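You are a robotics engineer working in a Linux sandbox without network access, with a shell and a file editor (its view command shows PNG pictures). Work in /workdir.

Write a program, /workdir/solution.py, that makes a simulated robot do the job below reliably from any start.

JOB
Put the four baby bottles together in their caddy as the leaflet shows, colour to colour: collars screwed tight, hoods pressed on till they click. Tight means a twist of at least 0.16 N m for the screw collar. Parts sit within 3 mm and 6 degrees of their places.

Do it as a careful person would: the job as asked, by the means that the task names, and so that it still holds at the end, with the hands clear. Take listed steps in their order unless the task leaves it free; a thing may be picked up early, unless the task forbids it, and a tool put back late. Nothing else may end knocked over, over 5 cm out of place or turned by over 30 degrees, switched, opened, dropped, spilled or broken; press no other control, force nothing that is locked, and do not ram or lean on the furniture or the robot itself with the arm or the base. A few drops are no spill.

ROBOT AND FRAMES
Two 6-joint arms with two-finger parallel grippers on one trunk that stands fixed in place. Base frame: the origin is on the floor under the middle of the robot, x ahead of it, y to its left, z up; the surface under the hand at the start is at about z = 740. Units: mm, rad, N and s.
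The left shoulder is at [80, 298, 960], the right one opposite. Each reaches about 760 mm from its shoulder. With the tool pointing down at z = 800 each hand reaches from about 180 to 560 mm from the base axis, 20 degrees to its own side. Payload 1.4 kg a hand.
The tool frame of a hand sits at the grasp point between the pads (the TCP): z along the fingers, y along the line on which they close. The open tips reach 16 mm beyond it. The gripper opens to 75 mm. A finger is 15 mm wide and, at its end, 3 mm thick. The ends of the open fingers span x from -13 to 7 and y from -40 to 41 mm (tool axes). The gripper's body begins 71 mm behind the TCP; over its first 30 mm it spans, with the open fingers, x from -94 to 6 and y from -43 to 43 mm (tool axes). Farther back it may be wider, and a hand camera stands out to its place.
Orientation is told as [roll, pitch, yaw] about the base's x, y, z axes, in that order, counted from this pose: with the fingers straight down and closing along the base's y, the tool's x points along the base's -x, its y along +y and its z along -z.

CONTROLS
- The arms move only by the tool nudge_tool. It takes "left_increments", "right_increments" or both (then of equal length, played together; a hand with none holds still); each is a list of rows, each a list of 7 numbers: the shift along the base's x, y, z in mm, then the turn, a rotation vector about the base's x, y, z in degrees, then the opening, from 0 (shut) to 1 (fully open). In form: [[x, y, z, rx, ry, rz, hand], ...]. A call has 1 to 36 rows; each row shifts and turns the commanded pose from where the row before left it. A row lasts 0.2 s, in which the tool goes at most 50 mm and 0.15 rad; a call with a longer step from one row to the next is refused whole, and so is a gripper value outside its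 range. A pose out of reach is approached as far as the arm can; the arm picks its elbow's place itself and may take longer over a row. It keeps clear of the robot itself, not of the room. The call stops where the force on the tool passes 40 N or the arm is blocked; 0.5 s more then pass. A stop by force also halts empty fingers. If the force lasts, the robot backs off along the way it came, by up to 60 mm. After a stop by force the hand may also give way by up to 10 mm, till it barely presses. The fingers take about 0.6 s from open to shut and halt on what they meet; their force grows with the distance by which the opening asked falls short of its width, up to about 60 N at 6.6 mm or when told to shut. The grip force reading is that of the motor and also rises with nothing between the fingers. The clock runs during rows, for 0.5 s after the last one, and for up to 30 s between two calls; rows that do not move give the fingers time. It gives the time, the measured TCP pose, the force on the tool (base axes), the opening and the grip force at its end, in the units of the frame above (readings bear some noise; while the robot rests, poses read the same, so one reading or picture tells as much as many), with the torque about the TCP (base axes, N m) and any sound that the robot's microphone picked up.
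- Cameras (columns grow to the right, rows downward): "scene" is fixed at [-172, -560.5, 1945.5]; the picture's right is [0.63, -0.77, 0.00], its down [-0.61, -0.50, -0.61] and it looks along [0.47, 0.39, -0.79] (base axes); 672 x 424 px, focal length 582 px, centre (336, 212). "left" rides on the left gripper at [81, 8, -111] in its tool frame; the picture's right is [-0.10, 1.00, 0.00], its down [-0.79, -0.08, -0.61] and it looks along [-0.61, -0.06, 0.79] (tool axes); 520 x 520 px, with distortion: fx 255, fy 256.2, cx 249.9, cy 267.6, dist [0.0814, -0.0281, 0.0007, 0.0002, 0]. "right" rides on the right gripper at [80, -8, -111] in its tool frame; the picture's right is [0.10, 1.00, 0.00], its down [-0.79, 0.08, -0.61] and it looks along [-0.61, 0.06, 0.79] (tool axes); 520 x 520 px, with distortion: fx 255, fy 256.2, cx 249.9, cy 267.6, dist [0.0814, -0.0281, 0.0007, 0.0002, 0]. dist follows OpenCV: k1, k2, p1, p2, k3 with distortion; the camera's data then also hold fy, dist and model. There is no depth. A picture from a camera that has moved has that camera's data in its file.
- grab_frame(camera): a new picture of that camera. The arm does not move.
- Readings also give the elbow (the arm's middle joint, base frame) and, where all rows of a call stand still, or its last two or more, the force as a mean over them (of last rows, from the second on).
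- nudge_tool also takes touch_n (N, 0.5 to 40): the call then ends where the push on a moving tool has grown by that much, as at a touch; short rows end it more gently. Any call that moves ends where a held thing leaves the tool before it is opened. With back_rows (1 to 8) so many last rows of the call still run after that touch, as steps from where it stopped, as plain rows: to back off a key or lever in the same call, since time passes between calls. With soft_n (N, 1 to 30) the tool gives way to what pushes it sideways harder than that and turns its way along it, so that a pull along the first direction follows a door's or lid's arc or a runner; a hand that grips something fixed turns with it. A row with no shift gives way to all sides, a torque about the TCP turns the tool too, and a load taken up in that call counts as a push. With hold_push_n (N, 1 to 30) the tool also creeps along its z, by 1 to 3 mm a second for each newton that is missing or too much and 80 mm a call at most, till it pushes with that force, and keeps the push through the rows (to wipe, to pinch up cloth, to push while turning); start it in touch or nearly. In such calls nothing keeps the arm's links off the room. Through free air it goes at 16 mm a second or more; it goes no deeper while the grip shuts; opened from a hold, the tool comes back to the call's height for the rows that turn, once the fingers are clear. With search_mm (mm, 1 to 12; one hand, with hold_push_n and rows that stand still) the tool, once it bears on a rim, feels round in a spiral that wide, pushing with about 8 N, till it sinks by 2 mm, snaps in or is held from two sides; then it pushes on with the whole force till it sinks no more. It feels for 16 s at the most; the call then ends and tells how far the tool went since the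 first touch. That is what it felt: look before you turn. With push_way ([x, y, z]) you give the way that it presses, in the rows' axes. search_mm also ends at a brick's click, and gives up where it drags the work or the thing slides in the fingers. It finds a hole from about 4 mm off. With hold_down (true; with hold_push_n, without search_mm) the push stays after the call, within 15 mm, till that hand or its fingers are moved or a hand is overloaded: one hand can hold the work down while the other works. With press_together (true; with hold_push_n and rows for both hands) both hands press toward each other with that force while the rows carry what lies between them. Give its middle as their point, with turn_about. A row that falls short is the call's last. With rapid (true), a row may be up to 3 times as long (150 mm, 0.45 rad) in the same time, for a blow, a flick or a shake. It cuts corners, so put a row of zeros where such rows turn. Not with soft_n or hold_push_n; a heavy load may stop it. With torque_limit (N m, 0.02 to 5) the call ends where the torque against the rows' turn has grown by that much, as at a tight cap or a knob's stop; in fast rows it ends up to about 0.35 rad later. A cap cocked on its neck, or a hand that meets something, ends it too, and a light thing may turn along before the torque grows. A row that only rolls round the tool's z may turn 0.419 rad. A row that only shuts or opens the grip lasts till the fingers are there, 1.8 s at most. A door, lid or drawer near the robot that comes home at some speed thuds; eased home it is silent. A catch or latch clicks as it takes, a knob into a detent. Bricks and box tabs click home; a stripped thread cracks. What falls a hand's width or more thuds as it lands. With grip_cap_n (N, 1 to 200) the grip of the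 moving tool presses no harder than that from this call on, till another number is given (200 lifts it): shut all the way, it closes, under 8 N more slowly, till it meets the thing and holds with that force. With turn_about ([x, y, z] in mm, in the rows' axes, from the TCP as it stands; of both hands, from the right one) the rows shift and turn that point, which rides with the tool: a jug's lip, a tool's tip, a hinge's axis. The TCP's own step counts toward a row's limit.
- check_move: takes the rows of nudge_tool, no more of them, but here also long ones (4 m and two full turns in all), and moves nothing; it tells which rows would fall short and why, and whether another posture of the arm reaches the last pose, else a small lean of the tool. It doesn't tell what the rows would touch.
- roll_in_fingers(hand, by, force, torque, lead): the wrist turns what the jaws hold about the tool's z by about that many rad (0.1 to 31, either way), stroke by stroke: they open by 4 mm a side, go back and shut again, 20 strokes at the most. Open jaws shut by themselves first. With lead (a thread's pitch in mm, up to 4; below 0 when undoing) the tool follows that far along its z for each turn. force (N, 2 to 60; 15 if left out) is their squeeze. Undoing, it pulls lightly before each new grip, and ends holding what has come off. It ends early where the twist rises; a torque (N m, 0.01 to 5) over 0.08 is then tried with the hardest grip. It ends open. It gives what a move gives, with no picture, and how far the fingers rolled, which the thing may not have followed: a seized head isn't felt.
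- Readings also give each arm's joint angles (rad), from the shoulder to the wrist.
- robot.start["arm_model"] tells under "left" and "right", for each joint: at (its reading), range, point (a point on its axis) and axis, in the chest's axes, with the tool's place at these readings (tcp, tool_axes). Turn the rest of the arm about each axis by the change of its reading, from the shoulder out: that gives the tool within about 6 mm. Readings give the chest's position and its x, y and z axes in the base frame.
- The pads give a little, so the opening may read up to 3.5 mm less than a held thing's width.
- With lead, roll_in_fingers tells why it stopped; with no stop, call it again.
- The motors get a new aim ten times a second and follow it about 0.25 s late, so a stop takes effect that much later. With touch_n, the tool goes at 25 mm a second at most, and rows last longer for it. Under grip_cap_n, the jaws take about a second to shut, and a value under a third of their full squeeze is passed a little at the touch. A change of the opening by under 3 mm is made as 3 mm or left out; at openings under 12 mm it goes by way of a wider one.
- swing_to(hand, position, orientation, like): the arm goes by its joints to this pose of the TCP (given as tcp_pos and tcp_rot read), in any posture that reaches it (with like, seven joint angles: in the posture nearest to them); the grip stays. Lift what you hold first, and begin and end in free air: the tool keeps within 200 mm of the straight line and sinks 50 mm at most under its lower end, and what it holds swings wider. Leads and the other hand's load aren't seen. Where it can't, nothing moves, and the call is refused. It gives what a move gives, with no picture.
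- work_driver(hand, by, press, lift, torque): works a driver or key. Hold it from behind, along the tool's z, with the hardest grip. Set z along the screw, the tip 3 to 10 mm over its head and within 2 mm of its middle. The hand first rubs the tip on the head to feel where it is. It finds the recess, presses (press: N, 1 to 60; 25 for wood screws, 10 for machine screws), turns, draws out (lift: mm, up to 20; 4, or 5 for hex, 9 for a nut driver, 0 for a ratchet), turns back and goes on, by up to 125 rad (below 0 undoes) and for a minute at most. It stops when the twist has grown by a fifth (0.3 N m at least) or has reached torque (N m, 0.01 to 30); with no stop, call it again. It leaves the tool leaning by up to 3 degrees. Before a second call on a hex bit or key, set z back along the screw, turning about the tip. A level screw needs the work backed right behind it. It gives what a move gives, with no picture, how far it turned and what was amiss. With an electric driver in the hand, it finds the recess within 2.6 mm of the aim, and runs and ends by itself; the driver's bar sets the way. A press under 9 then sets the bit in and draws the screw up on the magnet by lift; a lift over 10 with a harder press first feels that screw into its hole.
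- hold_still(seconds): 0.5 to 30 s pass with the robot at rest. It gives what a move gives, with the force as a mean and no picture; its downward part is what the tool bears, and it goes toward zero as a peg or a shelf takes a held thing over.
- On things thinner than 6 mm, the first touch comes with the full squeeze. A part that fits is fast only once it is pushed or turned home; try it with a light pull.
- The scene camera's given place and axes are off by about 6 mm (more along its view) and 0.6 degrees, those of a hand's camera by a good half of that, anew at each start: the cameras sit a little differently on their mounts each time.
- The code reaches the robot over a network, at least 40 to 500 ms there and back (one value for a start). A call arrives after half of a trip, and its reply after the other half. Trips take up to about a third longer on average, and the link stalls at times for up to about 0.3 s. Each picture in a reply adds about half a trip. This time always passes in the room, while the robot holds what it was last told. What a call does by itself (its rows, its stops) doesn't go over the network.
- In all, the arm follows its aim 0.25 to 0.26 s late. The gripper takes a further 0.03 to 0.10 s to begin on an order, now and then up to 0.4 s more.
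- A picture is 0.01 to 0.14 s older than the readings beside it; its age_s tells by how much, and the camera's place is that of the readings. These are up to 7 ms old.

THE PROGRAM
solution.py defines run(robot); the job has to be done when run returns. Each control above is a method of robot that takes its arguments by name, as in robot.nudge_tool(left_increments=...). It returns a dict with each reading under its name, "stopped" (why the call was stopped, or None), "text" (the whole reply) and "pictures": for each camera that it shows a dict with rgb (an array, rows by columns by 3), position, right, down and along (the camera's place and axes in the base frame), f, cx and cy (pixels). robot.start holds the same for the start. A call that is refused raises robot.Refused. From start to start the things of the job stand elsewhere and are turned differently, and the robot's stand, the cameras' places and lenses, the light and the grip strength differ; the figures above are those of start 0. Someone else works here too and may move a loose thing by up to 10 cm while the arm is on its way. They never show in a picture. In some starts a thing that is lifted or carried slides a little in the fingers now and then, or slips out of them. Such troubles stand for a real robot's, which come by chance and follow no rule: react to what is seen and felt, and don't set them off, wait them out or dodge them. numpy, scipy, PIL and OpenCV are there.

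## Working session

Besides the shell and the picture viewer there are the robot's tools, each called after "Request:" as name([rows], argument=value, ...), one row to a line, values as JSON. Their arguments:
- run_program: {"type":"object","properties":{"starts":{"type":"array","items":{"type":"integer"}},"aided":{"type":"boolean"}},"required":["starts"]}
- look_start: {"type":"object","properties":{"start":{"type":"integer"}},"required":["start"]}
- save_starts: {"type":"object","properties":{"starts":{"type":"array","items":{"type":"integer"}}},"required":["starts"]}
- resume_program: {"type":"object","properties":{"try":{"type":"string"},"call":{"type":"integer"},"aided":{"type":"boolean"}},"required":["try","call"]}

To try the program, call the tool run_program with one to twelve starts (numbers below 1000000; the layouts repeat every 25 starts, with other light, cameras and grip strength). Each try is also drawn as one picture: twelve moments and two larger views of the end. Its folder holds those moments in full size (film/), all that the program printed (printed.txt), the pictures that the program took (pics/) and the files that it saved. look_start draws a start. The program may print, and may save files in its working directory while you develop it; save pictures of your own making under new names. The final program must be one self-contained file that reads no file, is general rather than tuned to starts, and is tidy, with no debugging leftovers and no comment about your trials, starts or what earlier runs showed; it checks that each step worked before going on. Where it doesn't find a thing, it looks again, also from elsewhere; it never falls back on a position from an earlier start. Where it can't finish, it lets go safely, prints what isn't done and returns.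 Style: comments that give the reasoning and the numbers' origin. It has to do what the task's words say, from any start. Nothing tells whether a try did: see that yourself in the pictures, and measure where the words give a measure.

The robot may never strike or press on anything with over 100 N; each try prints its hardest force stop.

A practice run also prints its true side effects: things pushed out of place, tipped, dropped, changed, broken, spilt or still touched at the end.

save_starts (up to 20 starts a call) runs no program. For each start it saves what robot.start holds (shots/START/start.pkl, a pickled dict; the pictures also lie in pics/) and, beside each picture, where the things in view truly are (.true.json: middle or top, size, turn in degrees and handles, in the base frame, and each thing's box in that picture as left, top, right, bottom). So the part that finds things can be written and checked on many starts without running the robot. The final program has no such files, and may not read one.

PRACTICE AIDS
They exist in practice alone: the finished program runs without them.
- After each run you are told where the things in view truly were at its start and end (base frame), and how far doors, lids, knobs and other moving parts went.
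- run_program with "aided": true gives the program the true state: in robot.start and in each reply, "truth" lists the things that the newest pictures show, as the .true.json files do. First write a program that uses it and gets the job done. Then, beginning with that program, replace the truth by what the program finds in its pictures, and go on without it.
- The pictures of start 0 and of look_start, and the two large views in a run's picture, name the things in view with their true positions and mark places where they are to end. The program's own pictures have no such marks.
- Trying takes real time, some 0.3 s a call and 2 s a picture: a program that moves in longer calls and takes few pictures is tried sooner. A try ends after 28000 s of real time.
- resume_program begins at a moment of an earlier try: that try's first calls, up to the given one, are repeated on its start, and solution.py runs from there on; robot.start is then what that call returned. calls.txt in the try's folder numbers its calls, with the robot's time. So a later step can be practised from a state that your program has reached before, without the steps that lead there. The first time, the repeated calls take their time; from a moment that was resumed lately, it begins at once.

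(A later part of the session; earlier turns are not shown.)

Request:
run_program(starts=[10,14,15,16,17,18,19,21,22,23,24,12], aided=true)

```text
start 10: the program ran to its end; ended at 790 s after 294 calls; force stops 1, the hardest at 40 N; side effects: db vent0 is still touched; picture: runs/053_start10/film.png
truly, at the start (base frame, mm): bottle caddy middle [612.0, -35.0, 756.0], turned -80.0 degrees; baby bottle middle [459.0, 403.0, 790.0], turned 92.0 degrees; vent tube middle [434.0, -370.0, 755.0], turned -167.0 degrees; teat middle [450.0, -33.0, 760.0], turned -107.0 degrees; baby bottle middle [457.0, 209.0, 790.0], turned -93.0 degrees; vent tube middle [555.0, -501.0, 753.0], turned -21.0 degrees; teat middle [487.0, -246.0, 760.0], turned -172.0 degrees; baby bottle middle [378.0, 235.0, 790.0], turned -178.0 degrees; vent tube middle [636.0, -483.0, 753.0], turned -70.0 degrees; teat middle [728.0, -379.0, 760.0], turned -76.0 degrees; baby bottle middle [528.0, 321.0, 790.0], turned 31.0 degrees; vent tube middle [365.0, -531.0, 753.0], turned 123.0 degrees; teat middle [450.0, -543.0, 760.0], turned -160.0 degrees; screw collar middle [350.0, -334.0, 749.0], turned 94.0 degrees; bottle hood middle [613.0, 302.0, 764.0], turned 170.0 degrees; screw collar middle [455.0, -151.0, 749.0], turned -2.0 degrees
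truly, at the end (base frame, mm): bottle caddy middle [529.0, -15.0, 756.0], turned -77.0 degrees; baby bottle middle [500.0, 106.0, 798.0], turned 52.0 degrees; vent tube middle [379.0, -162.0, 784.0], turned -125.0 degrees; teat middle [424.0, -74.0, 752.0], turned 107.0 degrees; baby bottle middle [519.0, 25.0, 798.0], turned -102.0 degrees; vent tube middle [555.0, -501.0, 753.0], turned -21.0 degrees; teat middle [487.0, -246.0, 760.0], turned -172.0 degrees; baby bottle middle [537.0, -55.0, 798.0], turned -178.0 degrees; vent tube middle [636.0, -483.0, 753.0], turned -70.0 degrees; teat middle [728.0, -379.0, 760.0], turned -76.0 degrees; baby bottle middle [558.0, -135.0, 798.0], turned 10.0 degrees; vent tube middle [365.0, -531.0, 753.0], turned 123.0 degrees; teat middle [450.0, -543.0, 760.0], turned -160.0 degrees; screw collar middle [350.0, -334.0, 749.0], turned 94.0 degrees; bottle hood middle [686.0, 281.0, 764.0], turned 169.0 degrees; screw collar middle [465.0, -85.0, 749.0], turned -1.0 degrees
Trying again: a place is out of reach.
Trying again: a place is out of reach.
Trying again: a place is out of reach.
Trying again: a place is out of reach.
Trying again: a place is out of reach.
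Trying again: the right arm stopped: something is in the way.
Trying again: a place is out of reach.
Trying again: the right arm stopped: stopped in row 10 (right hand): the arm was blocked (forearm on something outside); the commanded pose is now the measured one.
Trying again: the right arm stopped: something is in the way.
Trying again: the right arm stopped: something is in the way.
Trying again: the right arm stopped: something is in the way.
Trying again: the right arm stopped: something is in the way.
Trying again: a place is out of reach.
Trying again: the right arm stopped: something is in the way.
Trying again: a place is out of reach.
Trying again: a place is out of reach.
Trying again: a place is out of reach.
Trying again: a place is out of reach.
Trying again: a place is out of reach.
Trying again: the right arm stopped: stopped in row 16 (right hand): the force on the tool passed its limit at 40 N (the readings are from after the stop); the commanded pose is now the measured one.
Giving up: too many tries went wrong.
Trying again: a place is out of reach.
Trying again: a place is out of reach.
Trying again: a place is out of reach.
Trying again: a place is out of reach.
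Giving up: too many tries went wrong.
Not done on the teal bottle: vent, teat, collar, hood.
Not done on the pink bottle: vent, teat, collar, hood.
Not done on the yellow bottle: vent, teat, collar, hood.
Not done on the purple bottle: vent, teat, collar, hood.
END calls 294 clock 759 real 952 wait 412

start 14: the program ran to its end; ended at 2499 s after 1329 calls; force stops 2, the hardest at 40 N; side effects: none; picture: runs/053_start14/film.png
truly, at the start (base frame, mm): bottle caddy middle [583.0, -7.0, 756.0], turned -96.0 degrees; baby bottle middle [715.0, 451.0, 790.0], turned 17.0 degrees; vent tube middle [729.0, -264.0, 753.0], turned -22.0 degrees; teat middle [609.0, -223.0, 760.0], turned -53.0 degrees; baby bottle middle [497.0, 272.0, 790.0], turned -48.0 degrees; vent tube middle [600.0, -318.0, 753.0], turned 110.0 degrees; teat middle [360.0, -283.0, 760.0], turned 180.0 degrees; baby bottle middle [665.0, 262.0, 790.0], turned -123.0 degrees; vent tube middle [434.0, -481.0, 753.0], turned -118.0 degrees; teat middle [540.0, -229.0, 760.0], turned -102.0 degrees; baby bottle middle [355.0, 71.0, 790.0], turned 20.0 degrees; vent tube middle [548.0, -451.0, 753.0], turned -42.0 degrees; teat middle [621.0, -460.0, 760.0], turned -87.0 degrees; screw collar middle [464.0, -20.0, 749.0], turned -41.0 degrees; bottle hood middle [445.0, 405.0, 764.0], turned -99.0 degrees; screw collar middle [442.0, -294.0, 749.0], turned 88.0 degrees
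truly, at the end (base frame, mm): bottle caddy middle [548.0, -2.0, 756.0], turned -92.0 degrees; baby bottle middle [553.0, 121.0, 798.0], turned 155.0 degrees; vent tube middle [545.0, -125.0, 816.0], turned -69.0 degrees; baby bottle middle [551.0, 39.0, 798.0], turned 61.0 degrees; vent tube middle [553.0, 121.0, 816.0], turned -71.0 degrees; baby bottle middle [546.0, -43.0, 798.0], turned 12.0 degrees; vent tube middle [547.0, -43.0, 816.0], turned 171.0 degrees; baby bottle middle [545.0, -125.0, 798.0], turned 127.0 degrees; vent tube middle [550.0, 39.0, 816.0], turned -82.0 degrees; screw collar middle [553.0, 121.0, 846.0], turned -48.0 degrees; bottle hood middle [553.0, 121.0, 873.0], turned -137.0 degrees; screw collar middle [551.0, 39.0, 846.0], turned 131.0 degrees; bottle hood middle [551.0, 39.0, 873.0], turned 115.0 degrees; screw collar middle [546.0, -43.0, 846.0], turned 40.0 degrees; bottle hood middle [546.0, -43.0, 873.0], turned 58.0 degrees; screw collar middle [545.0, -125.0, 846.0], turned 14.0 degrees
Trying again: the right arm stopped: stopped in row 28 (right hand): the force on the tool passed its limit at 40 N (the readings are from after the stop); the commanded pose is now the measured one.
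Trying again: a place is out of reach.
Trying again: the caddy is not where it was.
Trying again: the tan teat is not where it was.
Trying again: the yellow collar is not where it was.
Trying again: a collar is missing.
END calls 1329 clock 2499 real 1798 wait 1501

start 15: the program ran to its end; ended at 476 s after 243 calls; force stops 0; side effects: none; picture: runs/053_start15/film.png
truly, at the start (base frame, mm): bottle caddy middle [532.0, 10.0, 756.0], turned -90.0 degrees; baby bottle middle [557.0, 498.0, 790.0], turned -59.0 degrees; vent tube middle [419.0, -496.0, 753.0], turned -160.0 degrees; teat middle [493.0, -238.0, 760.0], turned -175.0 degrees; baby bottle middle [559.0, 333.0, 790.0], turned 19.0 degrees; vent tube middle [488.0, -497.0, 755.0], turned 10.0 degrees; teat middle [393.0, -123.0, 760.0], turned -179.0 degrees; baby bottle middle [502.0, 242.0, 790.0], turned 72.0 degrees; vent tube middle [597.0, -236.0, 753.0], turned -133.0 degrees; teat middle [619.0, -293.0, 760.0], turned -106.0 degrees; baby bottle middle [806.0, 329.0, 790.0], turned 125.0 degrees; vent tube middle [522.0, -342.0, 753.0], turned -41.0 degrees; teat middle [615.0, -155.0, 760.0], turned 162.0 degrees; screw collar middle [305.0, -294.0, 749.0], turned -21.0 degrees; bottle hood middle [434.0, 397.0, 764.0], turned -26.0 degrees; screw collar middle [406.0, -219.0, 749.0], turned 149.0 degrees
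truly, at the end (base frame, mm): bottle caddy middle [500.0, 7.0, 756.0], turned -88.0 degrees; vent tube middle [419.0, -496.0, 753.0], turned -160.0 degrees; baby bottle middle [498.0, 48.0, 798.0], turned -19.0 degrees; vent tube middle [488.0, -497.0, 755.0], turned 10.0 degrees; baby bottle middle [501.0, -32.0, 798.0], turned 34.0 degrees; vent tube middle [597.0, -236.0, 753.0], turned -133.0 degrees; teat middle [619.0, -293.0, 760.0], turned -106.0 degrees; baby bottle middle [806.0, 329.0, 790.0], turned 125.0 degrees; vent tube middle [522.0, -342.0, 753.0], turned -41.0 degrees; teat middle [615.0, -155.0, 760.0], turned 162.0 degrees; screw collar middle [305.0, -294.0, 749.0], turned -21.0 degrees; bottle hood middle [434.0, 397.0, 764.0], turned -26.0 degrees; screw collar middle [291.0, 62.0, 749.0], turned 162.0 degrees; screw collar middle [766.0, -396.0, 749.0], turned 8.0 degrees; bottle hood middle [318.0, -112.0, 764.0], turned -78.0 degrees; drying stand middle [456.0, -419.0, 780.0], turned -108.0 degrees
Trying again: the left arm stopped: something is in the way.
Trying again: a place is out of reach.
Trying again: there is no way to bring the purple bottle.
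Trying again: there is no way to bring the purple bottle.
Trying again: there is no way to bring the purple bottle.
Trying again: there is no way to bring the purple bottle.
Trying again: there is no way to bring the purple bottle.
Trying again: there is no way to bring the purple bottle.
Trying again: there is no way to bring the purple bottle.
Trying again: there is no way to bring the purple bottle.
Trying again: there is no way to bring the purple bottle.
Trying again: there is no way to bring the purple bottle.
Trying again: there is no way to bring the purple bottle.
Trying again: there is no way to bring the purple bottle.
Trying again: there is no way to bring the purple bottle.
Trying again: there is no way to bring the purple bottle.
Trying again: there is no way to bring the purple bottle.
Trying again: there is no way to bring the purple bottle.
Giving up: too many tries went wrong.
Not done on the teal bottle: vent, teat, collar, hood.
Not done on the pink bottle: vent, teat, collar, hood.
Not done on the yellow bottle: vent, teat, collar, hood.
Not done on the purple bottle: bottle, vent, teat, collar, hood.
END calls 243 clock 476 real 403 wait 240

start 16: the program ran to its end; ended at 2332 s after 1107 calls; force stops 0; side effects: none; picture: runs/053_start16/film.png
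truly, at the start (base frame, mm): bottle caddy middle [532.0, -40.0, 756.0], turned -90.0 degrees; baby bottle middle [633.0, 161.0, 790.0], turned -117.0 degrees; vent tube middle [520.0, -525.0, 753.0], turned 122.0 degrees; teat middle [650.0, -373.0, 760.0], turned -55.0 degrees; baby bottle middle [372.0, 268.0, 790.0], turned 58.0 degrees; vent tube middle [430.0, -513.0, 753.0], turned 8.0 degrees; teat middle [490.0, -339.0, 760.0], turned 4.0 degrees; baby bottle middle [408.0, 158.0, 790.0], turned -29.0 degrees; vent tube middle [422.0, -338.0, 753.0], turned -130.0 degrees; teat middle [573.0, -311.0, 760.0], turned 163.0 degrees; baby bottle middle [543.0, 211.0, 790.0], turned -170.0 degrees; vent tube middle [615.0, -467.0, 753.0], turned 50.0 degrees; teat middle [766.0, -288.0, 760.0], turned -25.0 degrees; screw collar middle [288.0, -367.0, 749.0], turned 74.0 degrees; bottle hood middle [285.0, 99.0, 764.0], turned 79.0 degrees; screw collar middle [414.0, -152.0, 749.0], turned -151.0 degrees
truly, at the end (base frame, mm): bottle caddy middle [502.0, -66.0, 756.0], turned -69.0 degrees; baby bottle middle [457.0, 50.0, 798.0], turned -34.0 degrees; vent tube middle [547.0, -180.0, 816.0], turned 101.0 degrees; baby bottle middle [488.0, -27.0, 798.0], turned -49.0 degrees; teat middle [487.0, -27.0, 870.0], turned -29.0 degrees; baby bottle middle [517.0, -104.0, 798.0], turned -19.0 degrees; baby bottle middle [547.0, -181.0, 798.0], turned 165.0 degrees; vent tube middle [517.0, -103.0, 816.0], turned -158.0 degrees; screw collar middle [457.0, 50.0, 846.0], turned -20.0 degrees; bottle hood middle [457.0, 50.0, 873.0], turned 86.0 degrees; screw collar middle [488.0, -27.0, 846.0], turned -29.0 degrees; bottle hood middle [488.0, -27.0, 873.0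], turned 87.0 degrees; screw collar middle [517.0, -104.0, 846.0], turned -148.0 degrees; bottle hood middle [517.0, -104.0, 873.0], turned 43.0 degrees; screw collar middle [547.0, -181.0, 846.0], turned 74.0 degrees; bottle hood middle [547.0, -180.0, 874.0], turned -113.0 degrees
Trying again: the pink hood is not where it was.
END calls 1107 clock 2332 real 1675 wait 1424

start 17: the program ran to its end; ended at 2234 s after 1170 calls; force stops 0; side effects: none; picture: runs/053_start17/film.png
truly, at the start (base frame, mm): bottle caddy middle [501.0, 47.0, 756.0], turned -96.0 degrees; baby bottle middle [643.0, 516.0, 790.0], turned 146.0 degrees; vent tube middle [518.0, -271.0, 753.0], turned -123.0 degrees; teat middle [655.0, -177.0, 760.0], turned 166.0 degrees; baby bottle middle [378.0, 219.0, 790.0], turned 178.0 degrees; vent tube middle [415.0, -219.0, 753.0], turned -31.0 degrees; teat middle [392.0, 132.0, 760.0], turned -7.0 degrees; baby bottle middle [445.0, 418.0, 790.0], turned 140.0 degrees; vent tube middle [613.0, -316.0, 753.0], turned 50.0 degrees; teat middle [424.0, -410.0, 760.0], turned 90.0 degrees; baby bottle middle [444.0, 548.0, 790.0], turned -82.0 degrees; vent tube middle [315.0, -164.0, 753.0], turned -62.0 degrees; teat middle [601.0, -16.0, 760.0], turned 89.0 degrees; screw collar middle [301.0, -307.0, 749.0], turned 101.0 degrees; bottle hood middle [262.0, 239.0, 764.0], turned -137.0 degrees; screw collar middle [740.0, -180.0, 749.0], turned -20.0 degrees
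truly, at the end (base frame, mm): bottle caddy middle [482.0, 38.0, 756.0], turned -97.0 degrees; baby bottle middle [498.0, 162.0, 798.0], turned -161.0 degrees; baby bottle middle [487.0, 80.0, 798.0], turned -137.0 degrees; baby bottle middle [478.0, -3.0, 798.0], turned 44.0 degrees; vent tube middle [498.0, 162.0, 816.0], turned 137.0 degrees; baby bottle middle [466.0, -85.0, 798.0], turned -124.0 degrees; vent tube middle [487.0, 81.0, 816.0], turned -162.0 degrees; screw collar middle [498.0, 162.0, 846.0], turned 71.0 degrees; bottle hood middle [498.0, 162.0, 873.0], turned -107.0 degrees; screw collar middle [487.0, 80.0, 846.0], turned -85.0 degrees; bottle hood middle [487.0, 80.0, 873.0], turned -133.0 degrees; screw collar middle [478.0, -3.0, 846.0], turned 124.0 degrees; bottle hood middle [478.0, -3.0, 873.0], turned -127.0 degrees; screw collar middle [466.0, -85.0, 846.0], turned -74.0 degrees; bottle hood middle [466.0, -85.0, 873.0], turned 5.0 degrees; drying stand middle [467.0, -328.0, 780.0], turned -94.0 degrees
Trying again: the yellow collar is not where it was.
END calls 1170 clock 2234 real 1697 wait 1428

start 18: the program ran to its end; ended at 904 s after 395 calls; force stops 0; side effects: none; picture: runs/053_start18/film.png
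truly, at the start (base frame, mm): bottle caddy middle [520.0, 75.0, 756.0], turned -89.0 degrees; baby bottle middle [557.0, 360.0, 790.0], turned -158.0 degrees; vent tube middle [368.0, -251.0, 753.0], turned -179.0 degrees; teat middle [442.0, -158.0, 760.0], turned 23.0 degrees; baby bottle middle [404.0, 267.0, 790.0], turned 19.0 degrees; vent tube middle [410.0, -237.0, 753.0], turned 19.0 degrees; teat middle [647.0, -244.0, 760.0], turned 67.0 degrees; baby bottle middle [335.0, 465.0, 790.0], turned 107.0 degrees; vent tube middle [691.0, -365.0, 753.0], turned -105.0 degrees; teat middle [625.0, -61.0, 760.0], turned 106.0 degrees; baby bottle middle [459.0, 439.0, 790.0], turned -170.0 degrees; vent tube middle [289.0, -330.0, 753.0], turned 154.0 degrees; teat middle [566.0, -264.0, 760.0], turned 55.0 degrees; screw collar middle [377.0, 61.0, 749.0], turned -21.0 degrees; bottle hood middle [412.0, 181.0, 764.0], turned 174.0 degrees; screw collar middle [573.0, -152.0, 749.0], turned 77.0 degrees
truly, at the end (base frame, mm): bottle caddy middle [498.0, 80.0, 756.0], turned -95.0 degrees; baby bottle middle [506.0, 203.0, 798.0], turned -173.0 degrees; vent tube middle [495.0, 41.0, 816.0], turned 135.0 degrees; teat middle [442.0, -158.0, 760.0], turned 23.0 degrees; baby bottle middle [501.0, 120.0, 798.0], turned -4.0 degrees; vent tube middle [487.0, -42.0, 816.0], turned -19.0 degrees; teat middle [647.0, -244.0, 760.0], turned 67.0 degrees; baby bottle middle [494.0, 40.0, 798.0], turned 25.0 degrees; vent tube middle [691.0, -365.0, 753.0], turned -105.0 degrees; teat middle [625.0, -61.0, 760.0], turned 106.0 degrees; baby bottle middle [487.0, -42.0, 798.0], turned 115.0 degrees; vent tube middle [501.0, 121.0, 816.0], turned 146.0 degrees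; teat middle [566.0, -264.0, 760.0], turned 55.0 degrees; screw collar middle [573.0, -152.0, 749.0], turned 77.0 degrees; screw collar middle [352.0, -448.0, 749.0], turned -134.0 degrees; screw collar middle [297.0, -124.0, 749.0], turned -38.0 degrees
Trying again: there is no way to bring the blue vent.
Trying again: there is no way to bring the blue vent.
Trying again: there is no way to bring the blue vent.
Trying again: there is no way to bring the blue vent.
Trying again: there is no way to bring the blue vent.
Trying again: there is no way to bring the blue vent.
Trying again: there is no way to bring the blue vent.
Trying again: there is no way to bring the blue vent.
Trying again: there is no way to bring the blue vent.
Trying again: there is no way to bring the blue vent.
Trying again: there is no way to bring the blue vent.
Trying again: there is no way to bring the blue vent.
Trying again: there is no way to bring the blue vent.
Trying again: there is no way to bring the blue vent.
Trying again: there is no way to bring the blue vent.
Trying again: there is no way to bring the blue vent.
Trying again: there is no way to bring the blue vent.
Trying again: there is no way to bring the blue vent.
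Trying again: there is no way to bring the blue vent.
Giving up: too many tries went wrong.
Not done on the teal bottle: vent, teat, collar, hood.
Not done on the pink bottle: teat, collar, hood.
Not done on the yellow bottle: teat, collar, hood.
Not done on the purple bottle: teat, collar, hood.
END calls 395 clock 904 real 868 wait 399

start 19: the program ran to its end; ended at 2037 s after 1109 calls; force stops 0; side effects: none; picture: runs/053_start19/film.png
truly, at the start (base frame, mm): bottle caddy middle [476.0, -91.0, 756.0], turned -89.0 degrees; baby bottle middle [519.0, 135.0, 790.0], turned 79.0 degrees; vent tube middle [269.0, -513.0, 753.0], turned -152.0 degrees; teat middle [561.0, -35.0, 760.0], turned -109.0 degrees; baby bottle middle [521.0, 231.0, 790.0], turned 26.0 degrees; vent tube middle [371.0, -387.0, 753.0], turned -135.0 degrees; teat middle [638.0, -320.0, 760.0], turned -25.0 degrees; baby bottle middle [305.0, 93.0, 790.0], turned 110.0 degrees; vent tube middle [593.0, -495.0, 753.0], turned 62.0 degrees; teat middle [385.0, -107.0, 760.0], turned 58.0 degrees; baby bottle middle [631.0, 337.0, 790.0], turned 176.0 degrees; vent tube middle [569.0, -587.0, 753.0], turned -168.0 degrees; teat middle [640.0, -403.0, 760.0], turned 135.0 degrees; screw collar middle [249.0, -389.0, 749.0], turned 39.0 degrees; bottle hood middle [426.0, 159.0, 764.0], turned -6.0 degrees; screw collar middle [473.0, -565.0, 749.0], turned -112.0 degrees
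truly, at the end (base frame, mm): bottle caddy middle [476.0, -91.0, 756.0], turned -89.0 degrees; baby bottle middle [476.0, -51.0, 798.0], turned 85.0 degrees; baby bottle middle [477.0, -131.0, 798.0], turned 114.0 degrees; baby bottle middle [477.0, -216.0, 798.0], turned -140.0 degrees; bottle hood middle [476.0, 31.0, 873.0], turned -14.0 degrees; bottle hood middle [476.0, -51.0, 873.0], turned -159.0 degrees; bottle hood middle [477.0, -216.0, 873.0], turned 35.0 degrees; drying stand middle [432.0, -473.0, 780.0], turned -91.0 degrees; folded t-shirt middle [348.0, 856.0, 770.0], turned -89.0 degrees; folded t-shirt middle [353.0, 861.0, 750.0], turned -91.0 degrees
Trying again: the right arm stopped: out of reach.
Trying again: the fingers closed to 24 mm on the tan teat.
END calls 1109 clock 2037 real 1540 wait 1295

start 21: the program ran to its end; ended at 2810 s after 1442 calls; force stops 0; side effects: none; picture: runs/053_start21/film.png
truly, at the start (base frame, mm): bottle caddy middle [551.0, 63.0, 756.0], turned -99.0 degrees; baby bottle middle [529.0, 304.0, 790.0], turned -45.0 degrees; vent tube middle [321.0, -34.0, 753.0], turned -106.0 degrees; teat middle [385.0, 80.0, 760.0], turned 166.0 degrees; baby bottle middle [417.0, 287.0, 790.0], turned 33.0 degrees; vent tube middle [629.0, -339.0, 753.0], turned 53.0 degrees; teat middle [308.0, -195.0, 760.0], turned 82.0 degrees; baby bottle middle [720.0, 484.0, 790.0], turned -17.0 degrees; vent tube middle [545.0, -166.0, 753.0], turned 31.0 degrees; teat middle [698.0, -222.0, 760.0], turned -43.0 degrees; baby bottle middle [353.0, 514.0, 790.0], turned -177.0 degrees; vent tube middle [487.0, -258.0, 755.0], turned -162.0 degrees; teat middle [401.0, -170.0, 760.0],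 turned 79.0 degrees; screw collar middle [466.0, -476.0, 749.0], turned 48.0 degrees; bottle hood middle [661.0, 320.0, 764.0], turned 76.0 degrees; screw collar middle [561.0, -410.0, 749.0], turned -88.0 degrees
truly, at the end (base frame, mm): bottle caddy middle [525.0, 88.0, 756.0], turned -102.0 degrees; baby bottle middle [552.0, 208.0, 798.0], turned 65.0 degrees; vent tube middle [516.0, 48.0, 816.0], turned 161.0 degrees; baby bottle middle [535.0, 127.0, 798.0], turned 139.0 degrees; vent tube middle [553.0, 208.0, 816.0], turned -140.0 degrees; baby bottle middle [516.0, 47.0, 798.0], turned 25.0 degrees; vent tube middle [535.0, 127.0, 816.0], turned 170.0 degrees; baby bottle middle [501.0, -32.0, 798.0], turned 120.0 degrees; vent tube middle [501.0, -32.0, 816.0], turned 135.0 degrees; screw collar middle [552.0, 208.0, 846.0], turned 123.0 degrees; bottle hood middle [552.0, 208.0, 874.0], turned 69.0 degrees; screw collar middle [535.0, 127.0, 846.0], turned -98.0 degrees; bottle hood middle [535.0, 127.0, 873.0], turned -48.0 degrees; screw collar middle [516.0, 47.0, 846.0], turned 49.0 degrees; bottle hood middle [515.0, 47.0, 874.0], turned -81.0 degrees; screw collar middle [501.0, -32.0, 846.0], turned 111.0 degrees
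Trying again: the left arm stopped: something is in the way.
Trying again: the left arm stopped: something is in the way.
Trying again: the left arm stopped: something is in the way.
Trying again: the left arm stopped: something is in the way.
Trying again: the left arm stopped: something is in the way.
Trying again: the blue vent is not where it was.
END calls 1442 clock 2810 real 1980 wait 1684

start 22: the program ran to its end; ended at 2228 s after 1038 calls; force stops 0; side effects: none; picture: runs/053_start22/film.png
truly, at the start (base frame, mm): bottle caddy middle [628.0, -81.0, 756.0], turned -94.0 degrees; baby bottle middle [568.0, 260.0, 790.0], turned 13.0 degrees; vent tube middle [468.0, -411.0, 755.0], turned -173.0 degrees; teat middle [479.0, -561.0, 760.0], turned -53.0 degrees; baby bottle middle [344.0, 69.0, 790.0], turned -6.0 degrees; vent tube middle [685.0, -422.0, 753.0], turned 28.0 degrees; teat middle [547.0, -303.0, 760.0], turned -86.0 degrees; baby bottle middle [457.0, 236.0, 790.0], turned -30.0 degrees; vent tube middle [335.0, -258.0, 753.0], turned 16.0 degrees; teat middle [699.0, -514.0, 760.0], turned 37.0 degrees; baby bottle middle [432.0, 136.0, 790.0], turned 95.0 degrees; vent tube middle [366.0, -490.0, 753.0], turned 154.0 degrees; teat middle [368.0, -372.0, 760.0], turned -123.0 degrees; screw collar middle [366.0, -171.0, 749.0], turned -134.0 degrees; bottle hood middle [635.0, 182.0, 764.0], turned -93.0 degrees; screw collar middle [422.0, -290.0, 749.0], turned 133.0 degrees
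truly, at the end (base frame, mm): bottle caddy middle [587.0, -87.0, 756.0], turned -73.0 degrees; baby bottle middle [549.0, 31.0, 798.0], turned 93.0 degrees; vent tube middle [624.0, -205.0, 816.0], turned -126.0 degrees; teat middle [574.0, -49.0, 870.0], turned -18.0 degrees; baby bottle middle [573.0, -49.0, 798.0], turned -36.0 degrees; vent tube middle [598.0, -128.0, 816.0], turned -102.0 degrees; teat middle [624.0, -205.0, 870.0], turned 103.0 degrees; baby bottle middle [598.0, -128.0, 798.0], turned 46.0 degrees; vent tube middle [549.0, 30.0, 816.0], turned -133.0 degrees; teat middle [548.0, 30.0, 870.0], turned -175.0 degrees; baby bottle middle [624.0, -206.0, 798.0], turned -129.0 degrees; vent tube middle [573.0, -49.0, 816.0], turned 124.0 degrees; teat middle [598.0, -128.0, 870.0], turned -16.0 degrees; screw collar middle [549.0, 31.0, 846.0], turned -159.0 degrees; bottle hood middle [635.0, 182.0, 764.0], turned -93.0 degrees; screw collar middle [429.0, -296.0, 749.0], turned 134.0 degrees
Trying again: there is no way to bring the tan teat.
Trying again: there is no way to bring the tan teat.
Trying again: there is no way to bring the tan teat.
Trying again: there is no way to bring the tan teat.
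Trying again: there is no way to bring the tan teat.
Trying again: there is no way to bring the tan teat.
Trying again: there is no way to bring the tan teat.
Trying again: there is no way to bring the tan teat.
Trying again: the purple collar does not get tight.
Trying again: the purple collar does not get tight.
Trying again: no arm can turn the purple collar.
Trying again: no arm can turn the purple collar.
Trying again: no arm can turn the purple collar.
Trying again: no arm can turn the purple collar.
Trying again: no arm can turn the purple collar.
Trying again: no arm can turn the purple collar.
Trying again: no arm can turn the purple collar.
Trying again: no arm can turn the purple collar.
Trying again: no arm can turn the purple collar.
Trying again: no arm can turn the purple collar.
Trying again: no arm can turn the purple collar.
Trying again: no arm can turn the purple collar.
Trying again: no arm can turn the purple collar.
Trying again: no arm can turn the purple collar.
Trying again: no arm can turn the purple collar.
Trying again: no arm can turn the purple collar.
Trying again: no arm can turn the purple collar.
Giving up: too many tries went wrong.
Not done on the teal bottle: hood.
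Not done on the pink bottle: collar, hood.
Not done on the yellow bottle: hood.
Not done on the purple bottle: collar, hood.
END calls 1038 clock 2228 real 1643 wait 1356

start 23: the program ran to its end; ended at 2578 s after 898 calls; force stops 0; side effects: none; picture: runs/053_start23/film.png
truly, at the start (base frame, mm): bottle caddy middle [495.0, -60.0, 756.0], turned -90.0 degrees; baby bottle middle [437.0, 441.0, 790.0], turned 33.0 degrees; vent tube middle [385.0, -490.0, 755.0], turned -18.0 degrees; teat middle [570.0, -314.0, 760.0], turned 133.0 degrees; baby bottle middle [332.0, 184.0, 790.0], turned 67.0 degrees; vent tube middle [479.0, -332.0, 753.0], turned 10.0 degrees; teat middle [662.0, -380.0, 760.0], turned -2.0 degrees; baby bottle middle [718.0, 350.0, 790.0], turned -166.0 degrees; vent tube middle [353.0, -316.0, 753.0], turned 58.0 degrees; teat middle [521.0, -509.0, 760.0], turned 94.0 degrees; baby bottle middle [455.0, 180.0, 790.0], turned 167.0 degrees; vent tube middle [598.0, -434.0, 753.0], turned -5.0 degrees; teat middle [607.0, -126.0, 760.0], turned 118.0 degrees; screw collar middle [279.0, -107.0, 749.0], turned -165.0 degrees; bottle hood middle [405.0, 274.0, 764.0], turned 94.0 degrees; screw collar middle [260.0, -441.0, 749.0], turned -30.0 degrees
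truly, at the end (base frame, mm): bottle caddy middle [495.0, -60.0, 756.0], turned -90.0 degrees; baby bottle middle [495.0, 64.0, 798.0], turned -19.0 degrees; vent tube middle [385.0, -490.0, 755.0], turned -18.0 degrees; teat middle [570.0, -314.0, 760.0], turned 133.0 degrees; baby bottle middle [494.0, -20.0, 798.0], turned 36.0 degrees; vent tube middle [479.0, -332.0, 753.0], turned 10.0 degrees; teat middle [662.0, -380.0, 760.0], turned -2.0 degrees; baby bottle middle [495.0, -100.0, 798.0], turned -174.0 degrees; vent tube middle [353.0, -316.0, 753.0], turned 58.0 degrees; teat middle [521.0, -509.0, 760.0], turned 94.0 degrees; baby bottle middle [494.0, -184.0, 798.0], turned 129.0 degrees; vent tube middle [598.0, -434.0, 753.0], turned -5.0 degrees; teat middle [607.0, -126.0, 760.0], turned 118.0 degrees; screw collar middle [279.0, -107.0, 749.0], turned -165.0 degrees; bottle hood middle [405.0, 274.0, 764.0], turned 94.0 degrees; screw collar middle [260.0, -441.0, 749.0], turned -30.0 degrees
Trying again: a vent is missing.
Trying again: a vent is missing.
Trying again: a vent is missing.
Trying again: a vent is missing.
Trying again: a vent is missing.
Trying again: a vent is missing.
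Trying again: a vent is missing.
Trying again: a vent is missing.
Trying again: a vent is missing.
Trying again: a vent is missing.
Trying again: a vent is missing.
Trying again: a vent is missing.
Trying again: a vent is missing.
Trying again: a vent is missing.
Trying again: a vent is missing.
Trying again: a vent is missing.
Trying again: a vent is missing.
Trying again: a vent is missing.
Trying again: a vent is missing.
Trying again: a vent is missing.
Giving up: too many tries went wrong.
Not done on the teal bottle: vent, teat, collar, hood.
Not done on the pink bottle: vent, teat, collar, hood.
Not done on the yellow bottle: vent, teat, collar, hood.
Not done on the purple bottle: vent, teat, collar, hood.
END calls 898 clock 2578 real 1362 wait 990

start 24: the program ran to its end; ended at 2397 s after 866 calls; force stops 0; side effects: db vent0 on the floor; picture: runs/053_start24/film.png
truly, at the start (base frame, mm): bottle caddy middle [582.0, 60.0, 756.0], turned -90.0 degrees; baby bottle middle [355.0, 279.0, 790.0], turned -166.0 degrees; vent tube middle [308.0, -314.0, 750.0], turned 70.0 degrees; teat middle [608.0, -435.0, 760.0], turned -90.0 degrees; baby bottle middle [452.0, 168.0, 790.0], turned -146.0 degrees; vent tube middle [495.0, -325.0, 794.0], turned -90.0 degrees; teat middle [482.0, -76.0, 760.0], turned -173.0 degrees; baby bottle middle [454.0, 274.0, 790.0], turned 6.0 degrees; vent tube middle [705.0, -52.0, 758.0], turned -90.0 degrees; teat middle [679.0, 122.0, 760.0], turned 94.0 degrees; baby bottle middle [631.0, 402.0, 790.0], turned -150.0 degrees; vent tube middle [674.0, -225.0, 753.0], turned 97.0 degrees; teat middle [402.0, -34.0, 760.0], turned 139.0 degrees; screw collar middle [492.0, -483.0, 749.0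], turned -87.0 degrees; bottle hood middle [741.0, 433.0, 764.0], turned 95.0 degrees; screw collar middle [546.0, -163.0, 749.0], turned 75.0 degrees
truly, at the end (base frame, mm): bottle caddy middle [548.0, 72.0, 756.0], turned -110.0 degrees; baby bottle middle [589.0, 188.0, 798.0], turned 172.0 degrees; vent tube middle [305.0, -280.0, 13.0], turned 4.0 degrees; teat middle [608.0, -435.0, 760.0], turned -90.0 degrees; baby bottle middle [561.0, 111.0, 798.0], turned -146.0 degrees; vent tube middle [506.0, -43.0, 816.0], turned -60.0 degrees; teat middle [430.0, -206.0, 760.0], turned 172.0 degrees; baby bottle middle [533.0, 33.0, 798.0], turned 0.0 degrees; vent tube middle [705.0, -52.0, 758.0], turned -90.0 degrees; teat middle [679.0, 122.0, 760.0], turned 94.0 degrees; baby bottle middle [506.0, -43.0, 798.0], turned -173.0 degrees; vent tube middle [674.0, -225.0, 753.0], turned 97.0 degrees; teat middle [402.0, -34.0, 760.0], turned 139.0 degrees; screw collar middle [492.0, -483.0, 749.0], turned -87.0 degrees; bottle hood middle [741.0, 433.0, 764.0], turned 95.0 degrees; screw collar middle [546.0, -163.0, 749.0], turned 75.0 degrees
Trying again: the fingers closed to 0 mm on the blue vent.
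Trying again: the blue vent is not where it was.
Trying again: a vent is missing.
Trying again: a vent is missing.
Trying again: a vent is missing.
Trying again: a vent is missing.
Trying again: a vent is missing.
Trying again: a vent is missing.
Trying again: a vent is missing.
Trying again: a vent is missing.
Trying again: a vent is missing.
Trying again: a vent is missing.
Trying again: a vent is missing.
Trying again: a vent is missing.
Trying again: a vent is missing.
Trying again: a vent is missing.
Trying again: a vent is missing.
Trying again: a vent is missing.
Trying again: a vent is missing.
Trying again: a vent is missing.
Giving up: too many tries went wrong.
Not done on the teal bottle: vent, teat, collar, hood.
Not done on the pink bottle: vent, teat, collar, hood.
Not done on the yellow bottle: vent, teat, collar, hood.
Not done on the purple bottle: teat, collar, hood.
END calls 866 clock 2397 real 1278 wait 931

start 12: the program ran to its end; ended at 2481 s after 1124 calls; force stops 0; side effects: none; picture: runs/053_start12/film.png
truly, at the start (base frame, mm): bottle caddy middle [482.0, -90.0, 756.0], turned -90.0 degrees; baby bottle middle [360.0, -39.0, 790.0], turned -79.0 degrees; vent tube middle [544.0, -555.0, 753.0], turned -76.0 degrees; teat middle [272.0, -315.0, 760.0], turned -85.0 degrees; baby bottle middle [355.0, 74.0, 790.0], turned -128.0 degrees; vent tube middle [456.0, -559.0, 753.0], turned -66.0 degrees; teat middle [541.0, -379.0, 760.0], turned 64.0 degrees; baby bottle middle [674.0, 293.0, 790.0], turned 121.0 degrees; vent tube middle [341.0, -315.0, 753.0], turned 74.0 degrees; teat middle [398.0, -237.0, 760.0], turned 39.0 degrees; baby bottle middle [402.0, 231.0, 790.0], turned 36.0 degrees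; vent tube middle [267.0, -540.0, 753.0], turned -174.0 degrees; teat middle [593.0, -269.0, 760.0], turned 96.0 degrees; screw collar middle [253.0, -389.0, 749.0], turned -17.0 degrees; bottle hood middle [292.0, 360.0, 764.0], turned -180.0 degrees; screw collar middle [261.0, -33.0, 749.0], turned 122.0 degrees
truly, at the end (base frame, mm): bottle caddy middle [482.0, -90.0, 756.0], turned -90.0 degrees; baby bottle middle [484.0, 33.0, 798.0], turned -27.0 degrees; vent tube middle [480.0, -213.0, 816.0], turned 78.0 degrees; baby bottle middle [484.0, -48.0, 798.0], turned 43.0 degrees; vent tube middle [483.0, -48.0, 816.0], turned -109.0 degrees; baby bottle middle [481.0, -132.0, 798.0], turned 106.0 degrees; vent tube middle [484.0, 33.0, 816.0], turned 161.0 degrees; baby bottle middle [480.0, -213.0, 798.0], turned 41.0 degrees; vent tube middle [481.0, -131.0, 816.0], turned 96.0 degrees; screw collar middle [484.0, 33.0, 846.0], turned -179.0 degrees; bottle hood middle [484.0, 32.0, 874.0], turned 67.0 degrees; screw collar middle [484.0, -48.0, 846.0], turned 65.0 degrees; bottle hood middle [484.0, -48.0, 873.0], turned -138.0 degrees; screw collar middle [481.0, -132.0, 846.0], turned -14.0 degrees; bottle hood middle [481.0, -132.0, 873.0], turned -105.0 degrees; screw collar middle [480.0, -213.0, 846.0], turned 59.0 degrees
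Trying again: a place is out of reach.
END calls 1124 clock 2481 real 1659 wait 1465
```

```bash
cd /workdir && W=220 ./lg 053_start10 0 9999 'TROUBLE|END|!!|carry|put |take |slide|set_aside|make_room|drag' | head -70
```

```text
 43 86 set_aside purple hood [490.9 129.9 740.] t0 s9
 43 86 take grip 5 lean 6.0 open 72 cost 0.0 0.0 RELAY [370. 510. 740.]
 59 114 put q [-59. 70. 177. 56. 156. 1.]
 68 130 slide_caddy [525.3 -16.7] -78.0
 87 170 take grip 55 lean 12.0 open 75 cost 0.0 0.0 seat [503.1 109.4 748.2]
 98 189 put q [41. 90. 114. 89. 154. -3.]
 114 216 take grip 55 lean 24.0 open 75 cost 0.1 0.1 seat [522.9 30. 748.1]
 126 235 put q [52. 91. 114. 67. 150. -4.]
 141 261 take grip 55 lean 36.0 open 75 cost 0.3 0.3 seat [541.9 -50.6 748.3]
 153 281 put q [61. 98. 107. 46. 145. -6.]
 176 323 take grip 55 lean 66.0 open 75 cost 1.0 1.2 seat [560.5 -130.6 748.7]
 188 343 put q [89. 128. 76. 24. 246. 68.]
 208 388 take grip 2.7 lean 42.0 open 36 cost 0.5 0.4 seat [522.2 29.1 847.9]
 221 410 put q [62. 73. 140. 29. 158. -1.]
 229 430 TROUBLE a place is out of reach
 231 432 put q [-5. 103. 144. 112. 110. 52.]
 231 432 TROUBLE a place is out of reach
 232 432 put q [58. 92. 164. 91. 218. -84.]
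 232 432 TROUBLE a place is out of reach
 233 432 put q [73. 102. 144. 116. 206. -75.]
 233 432 TROUBLE a place is out of reach
 234 432 put q [122. 120. 101. 101. 228. -95.]
 234 432 TROUBLE a place is out of reach
 235 432 put q [99. 73. 201. 52. 222. -131.]
 240 496 TROUBLE the right arm stopped: something is in the way
 241 496 put q [104. 118. 104. 106. 221. -125.]
 241 496 TROUBLE a place is out of reach
 242 496 put q [-19. 66. 220. 35. 98. 131.]
 244 522 !! stopped in row 10 (right hand): the arm was blocked (forearm on something outside); the commanded pose is now the measured one []
 244 522 TROUBLE the right arm stopped: stopped in row 10 (right hand): the arm was blocked (forearm on something outside); the commanded pose is now the measured one
 245 522 put q [87. 65. 218. 45. 222. -149.]
 252 552 TROUBLE the right arm stopped: something is in the way
 253 552 put q [93. 115. 114. 114. 220. -145.]
 259 577 TROUBLE the right arm stopped: something is in the way
 260 577 put q [64. 56. 240. 4. 222. -174.]
 266 603 TROUBLE the right arm stopped: something is in the way
 267 603 put q [21. 76. 201. 4. 103. 176.]
 274 637 TROUBLE the right arm stopped: something is in the way
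 275 637 put q [118. 116. 115. 28. 207. -188.]
 275 637 TROUBLE a place is out of reach
 276 637 put q [40. 75. 217. -41. 116. 185.]
 282 675 TROUBLE the right arm stopped: something is in the way
 283 675 put q [109. 129. 93. 25. 198. -190.]
 283 675 TROUBLE a place is out of reach
 284 675 put q [122. 140. 67. 44. 206. -179.]
 284 675 TROUBLE a place is out of reach
 285 675 put q [34. 58. 255. -48. 207. -197.]
 285 675 TROUBLE a place is out of reach
 286 675 put q [85. 113. 119. 128. 208. -55.]
 286 675 TROUBLE a place is out of reach
 287 675 put q [68. 81. 197. 79. 231. -186.]
 287 675 TROUBLE a place is out of reach
 288 675 put q [89. 57. 250. -21. 227. -133.]
 290 759 !! stopped in row 16 (right hand): the force on the tool passed its limit at 40 N (the readings are from after the stop); the commanded pose is now the measured one []
 290 759 TROUBLE the right arm stopped: stopped in row 16 (right hand): the force on the tool passed its limit at 40 N (the readings are from after the stop); the commanded pose is now the measured one
 290 759 TROUBLE too many tries went wrong
 291 759 put q [-5. 103. 143. 113. 110. 52.]
 291 759 TROUBLE a place is out of reach
 292 759 put q [58. 91. 164. 90. 218. -84.]
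 292 759 TROUBLE a place is out of reach
 293 759 put q [122. 120. 102. 100. 228. -94.]
 293 759 TROUBLE a place is out of reach
 294 759 put q [104. 118. 105. 106. 222. -125.]
 294 759 TROUBLE a place is out of reach
 294 759 TROUBLE too many tries went wrong
 294 759 END
```

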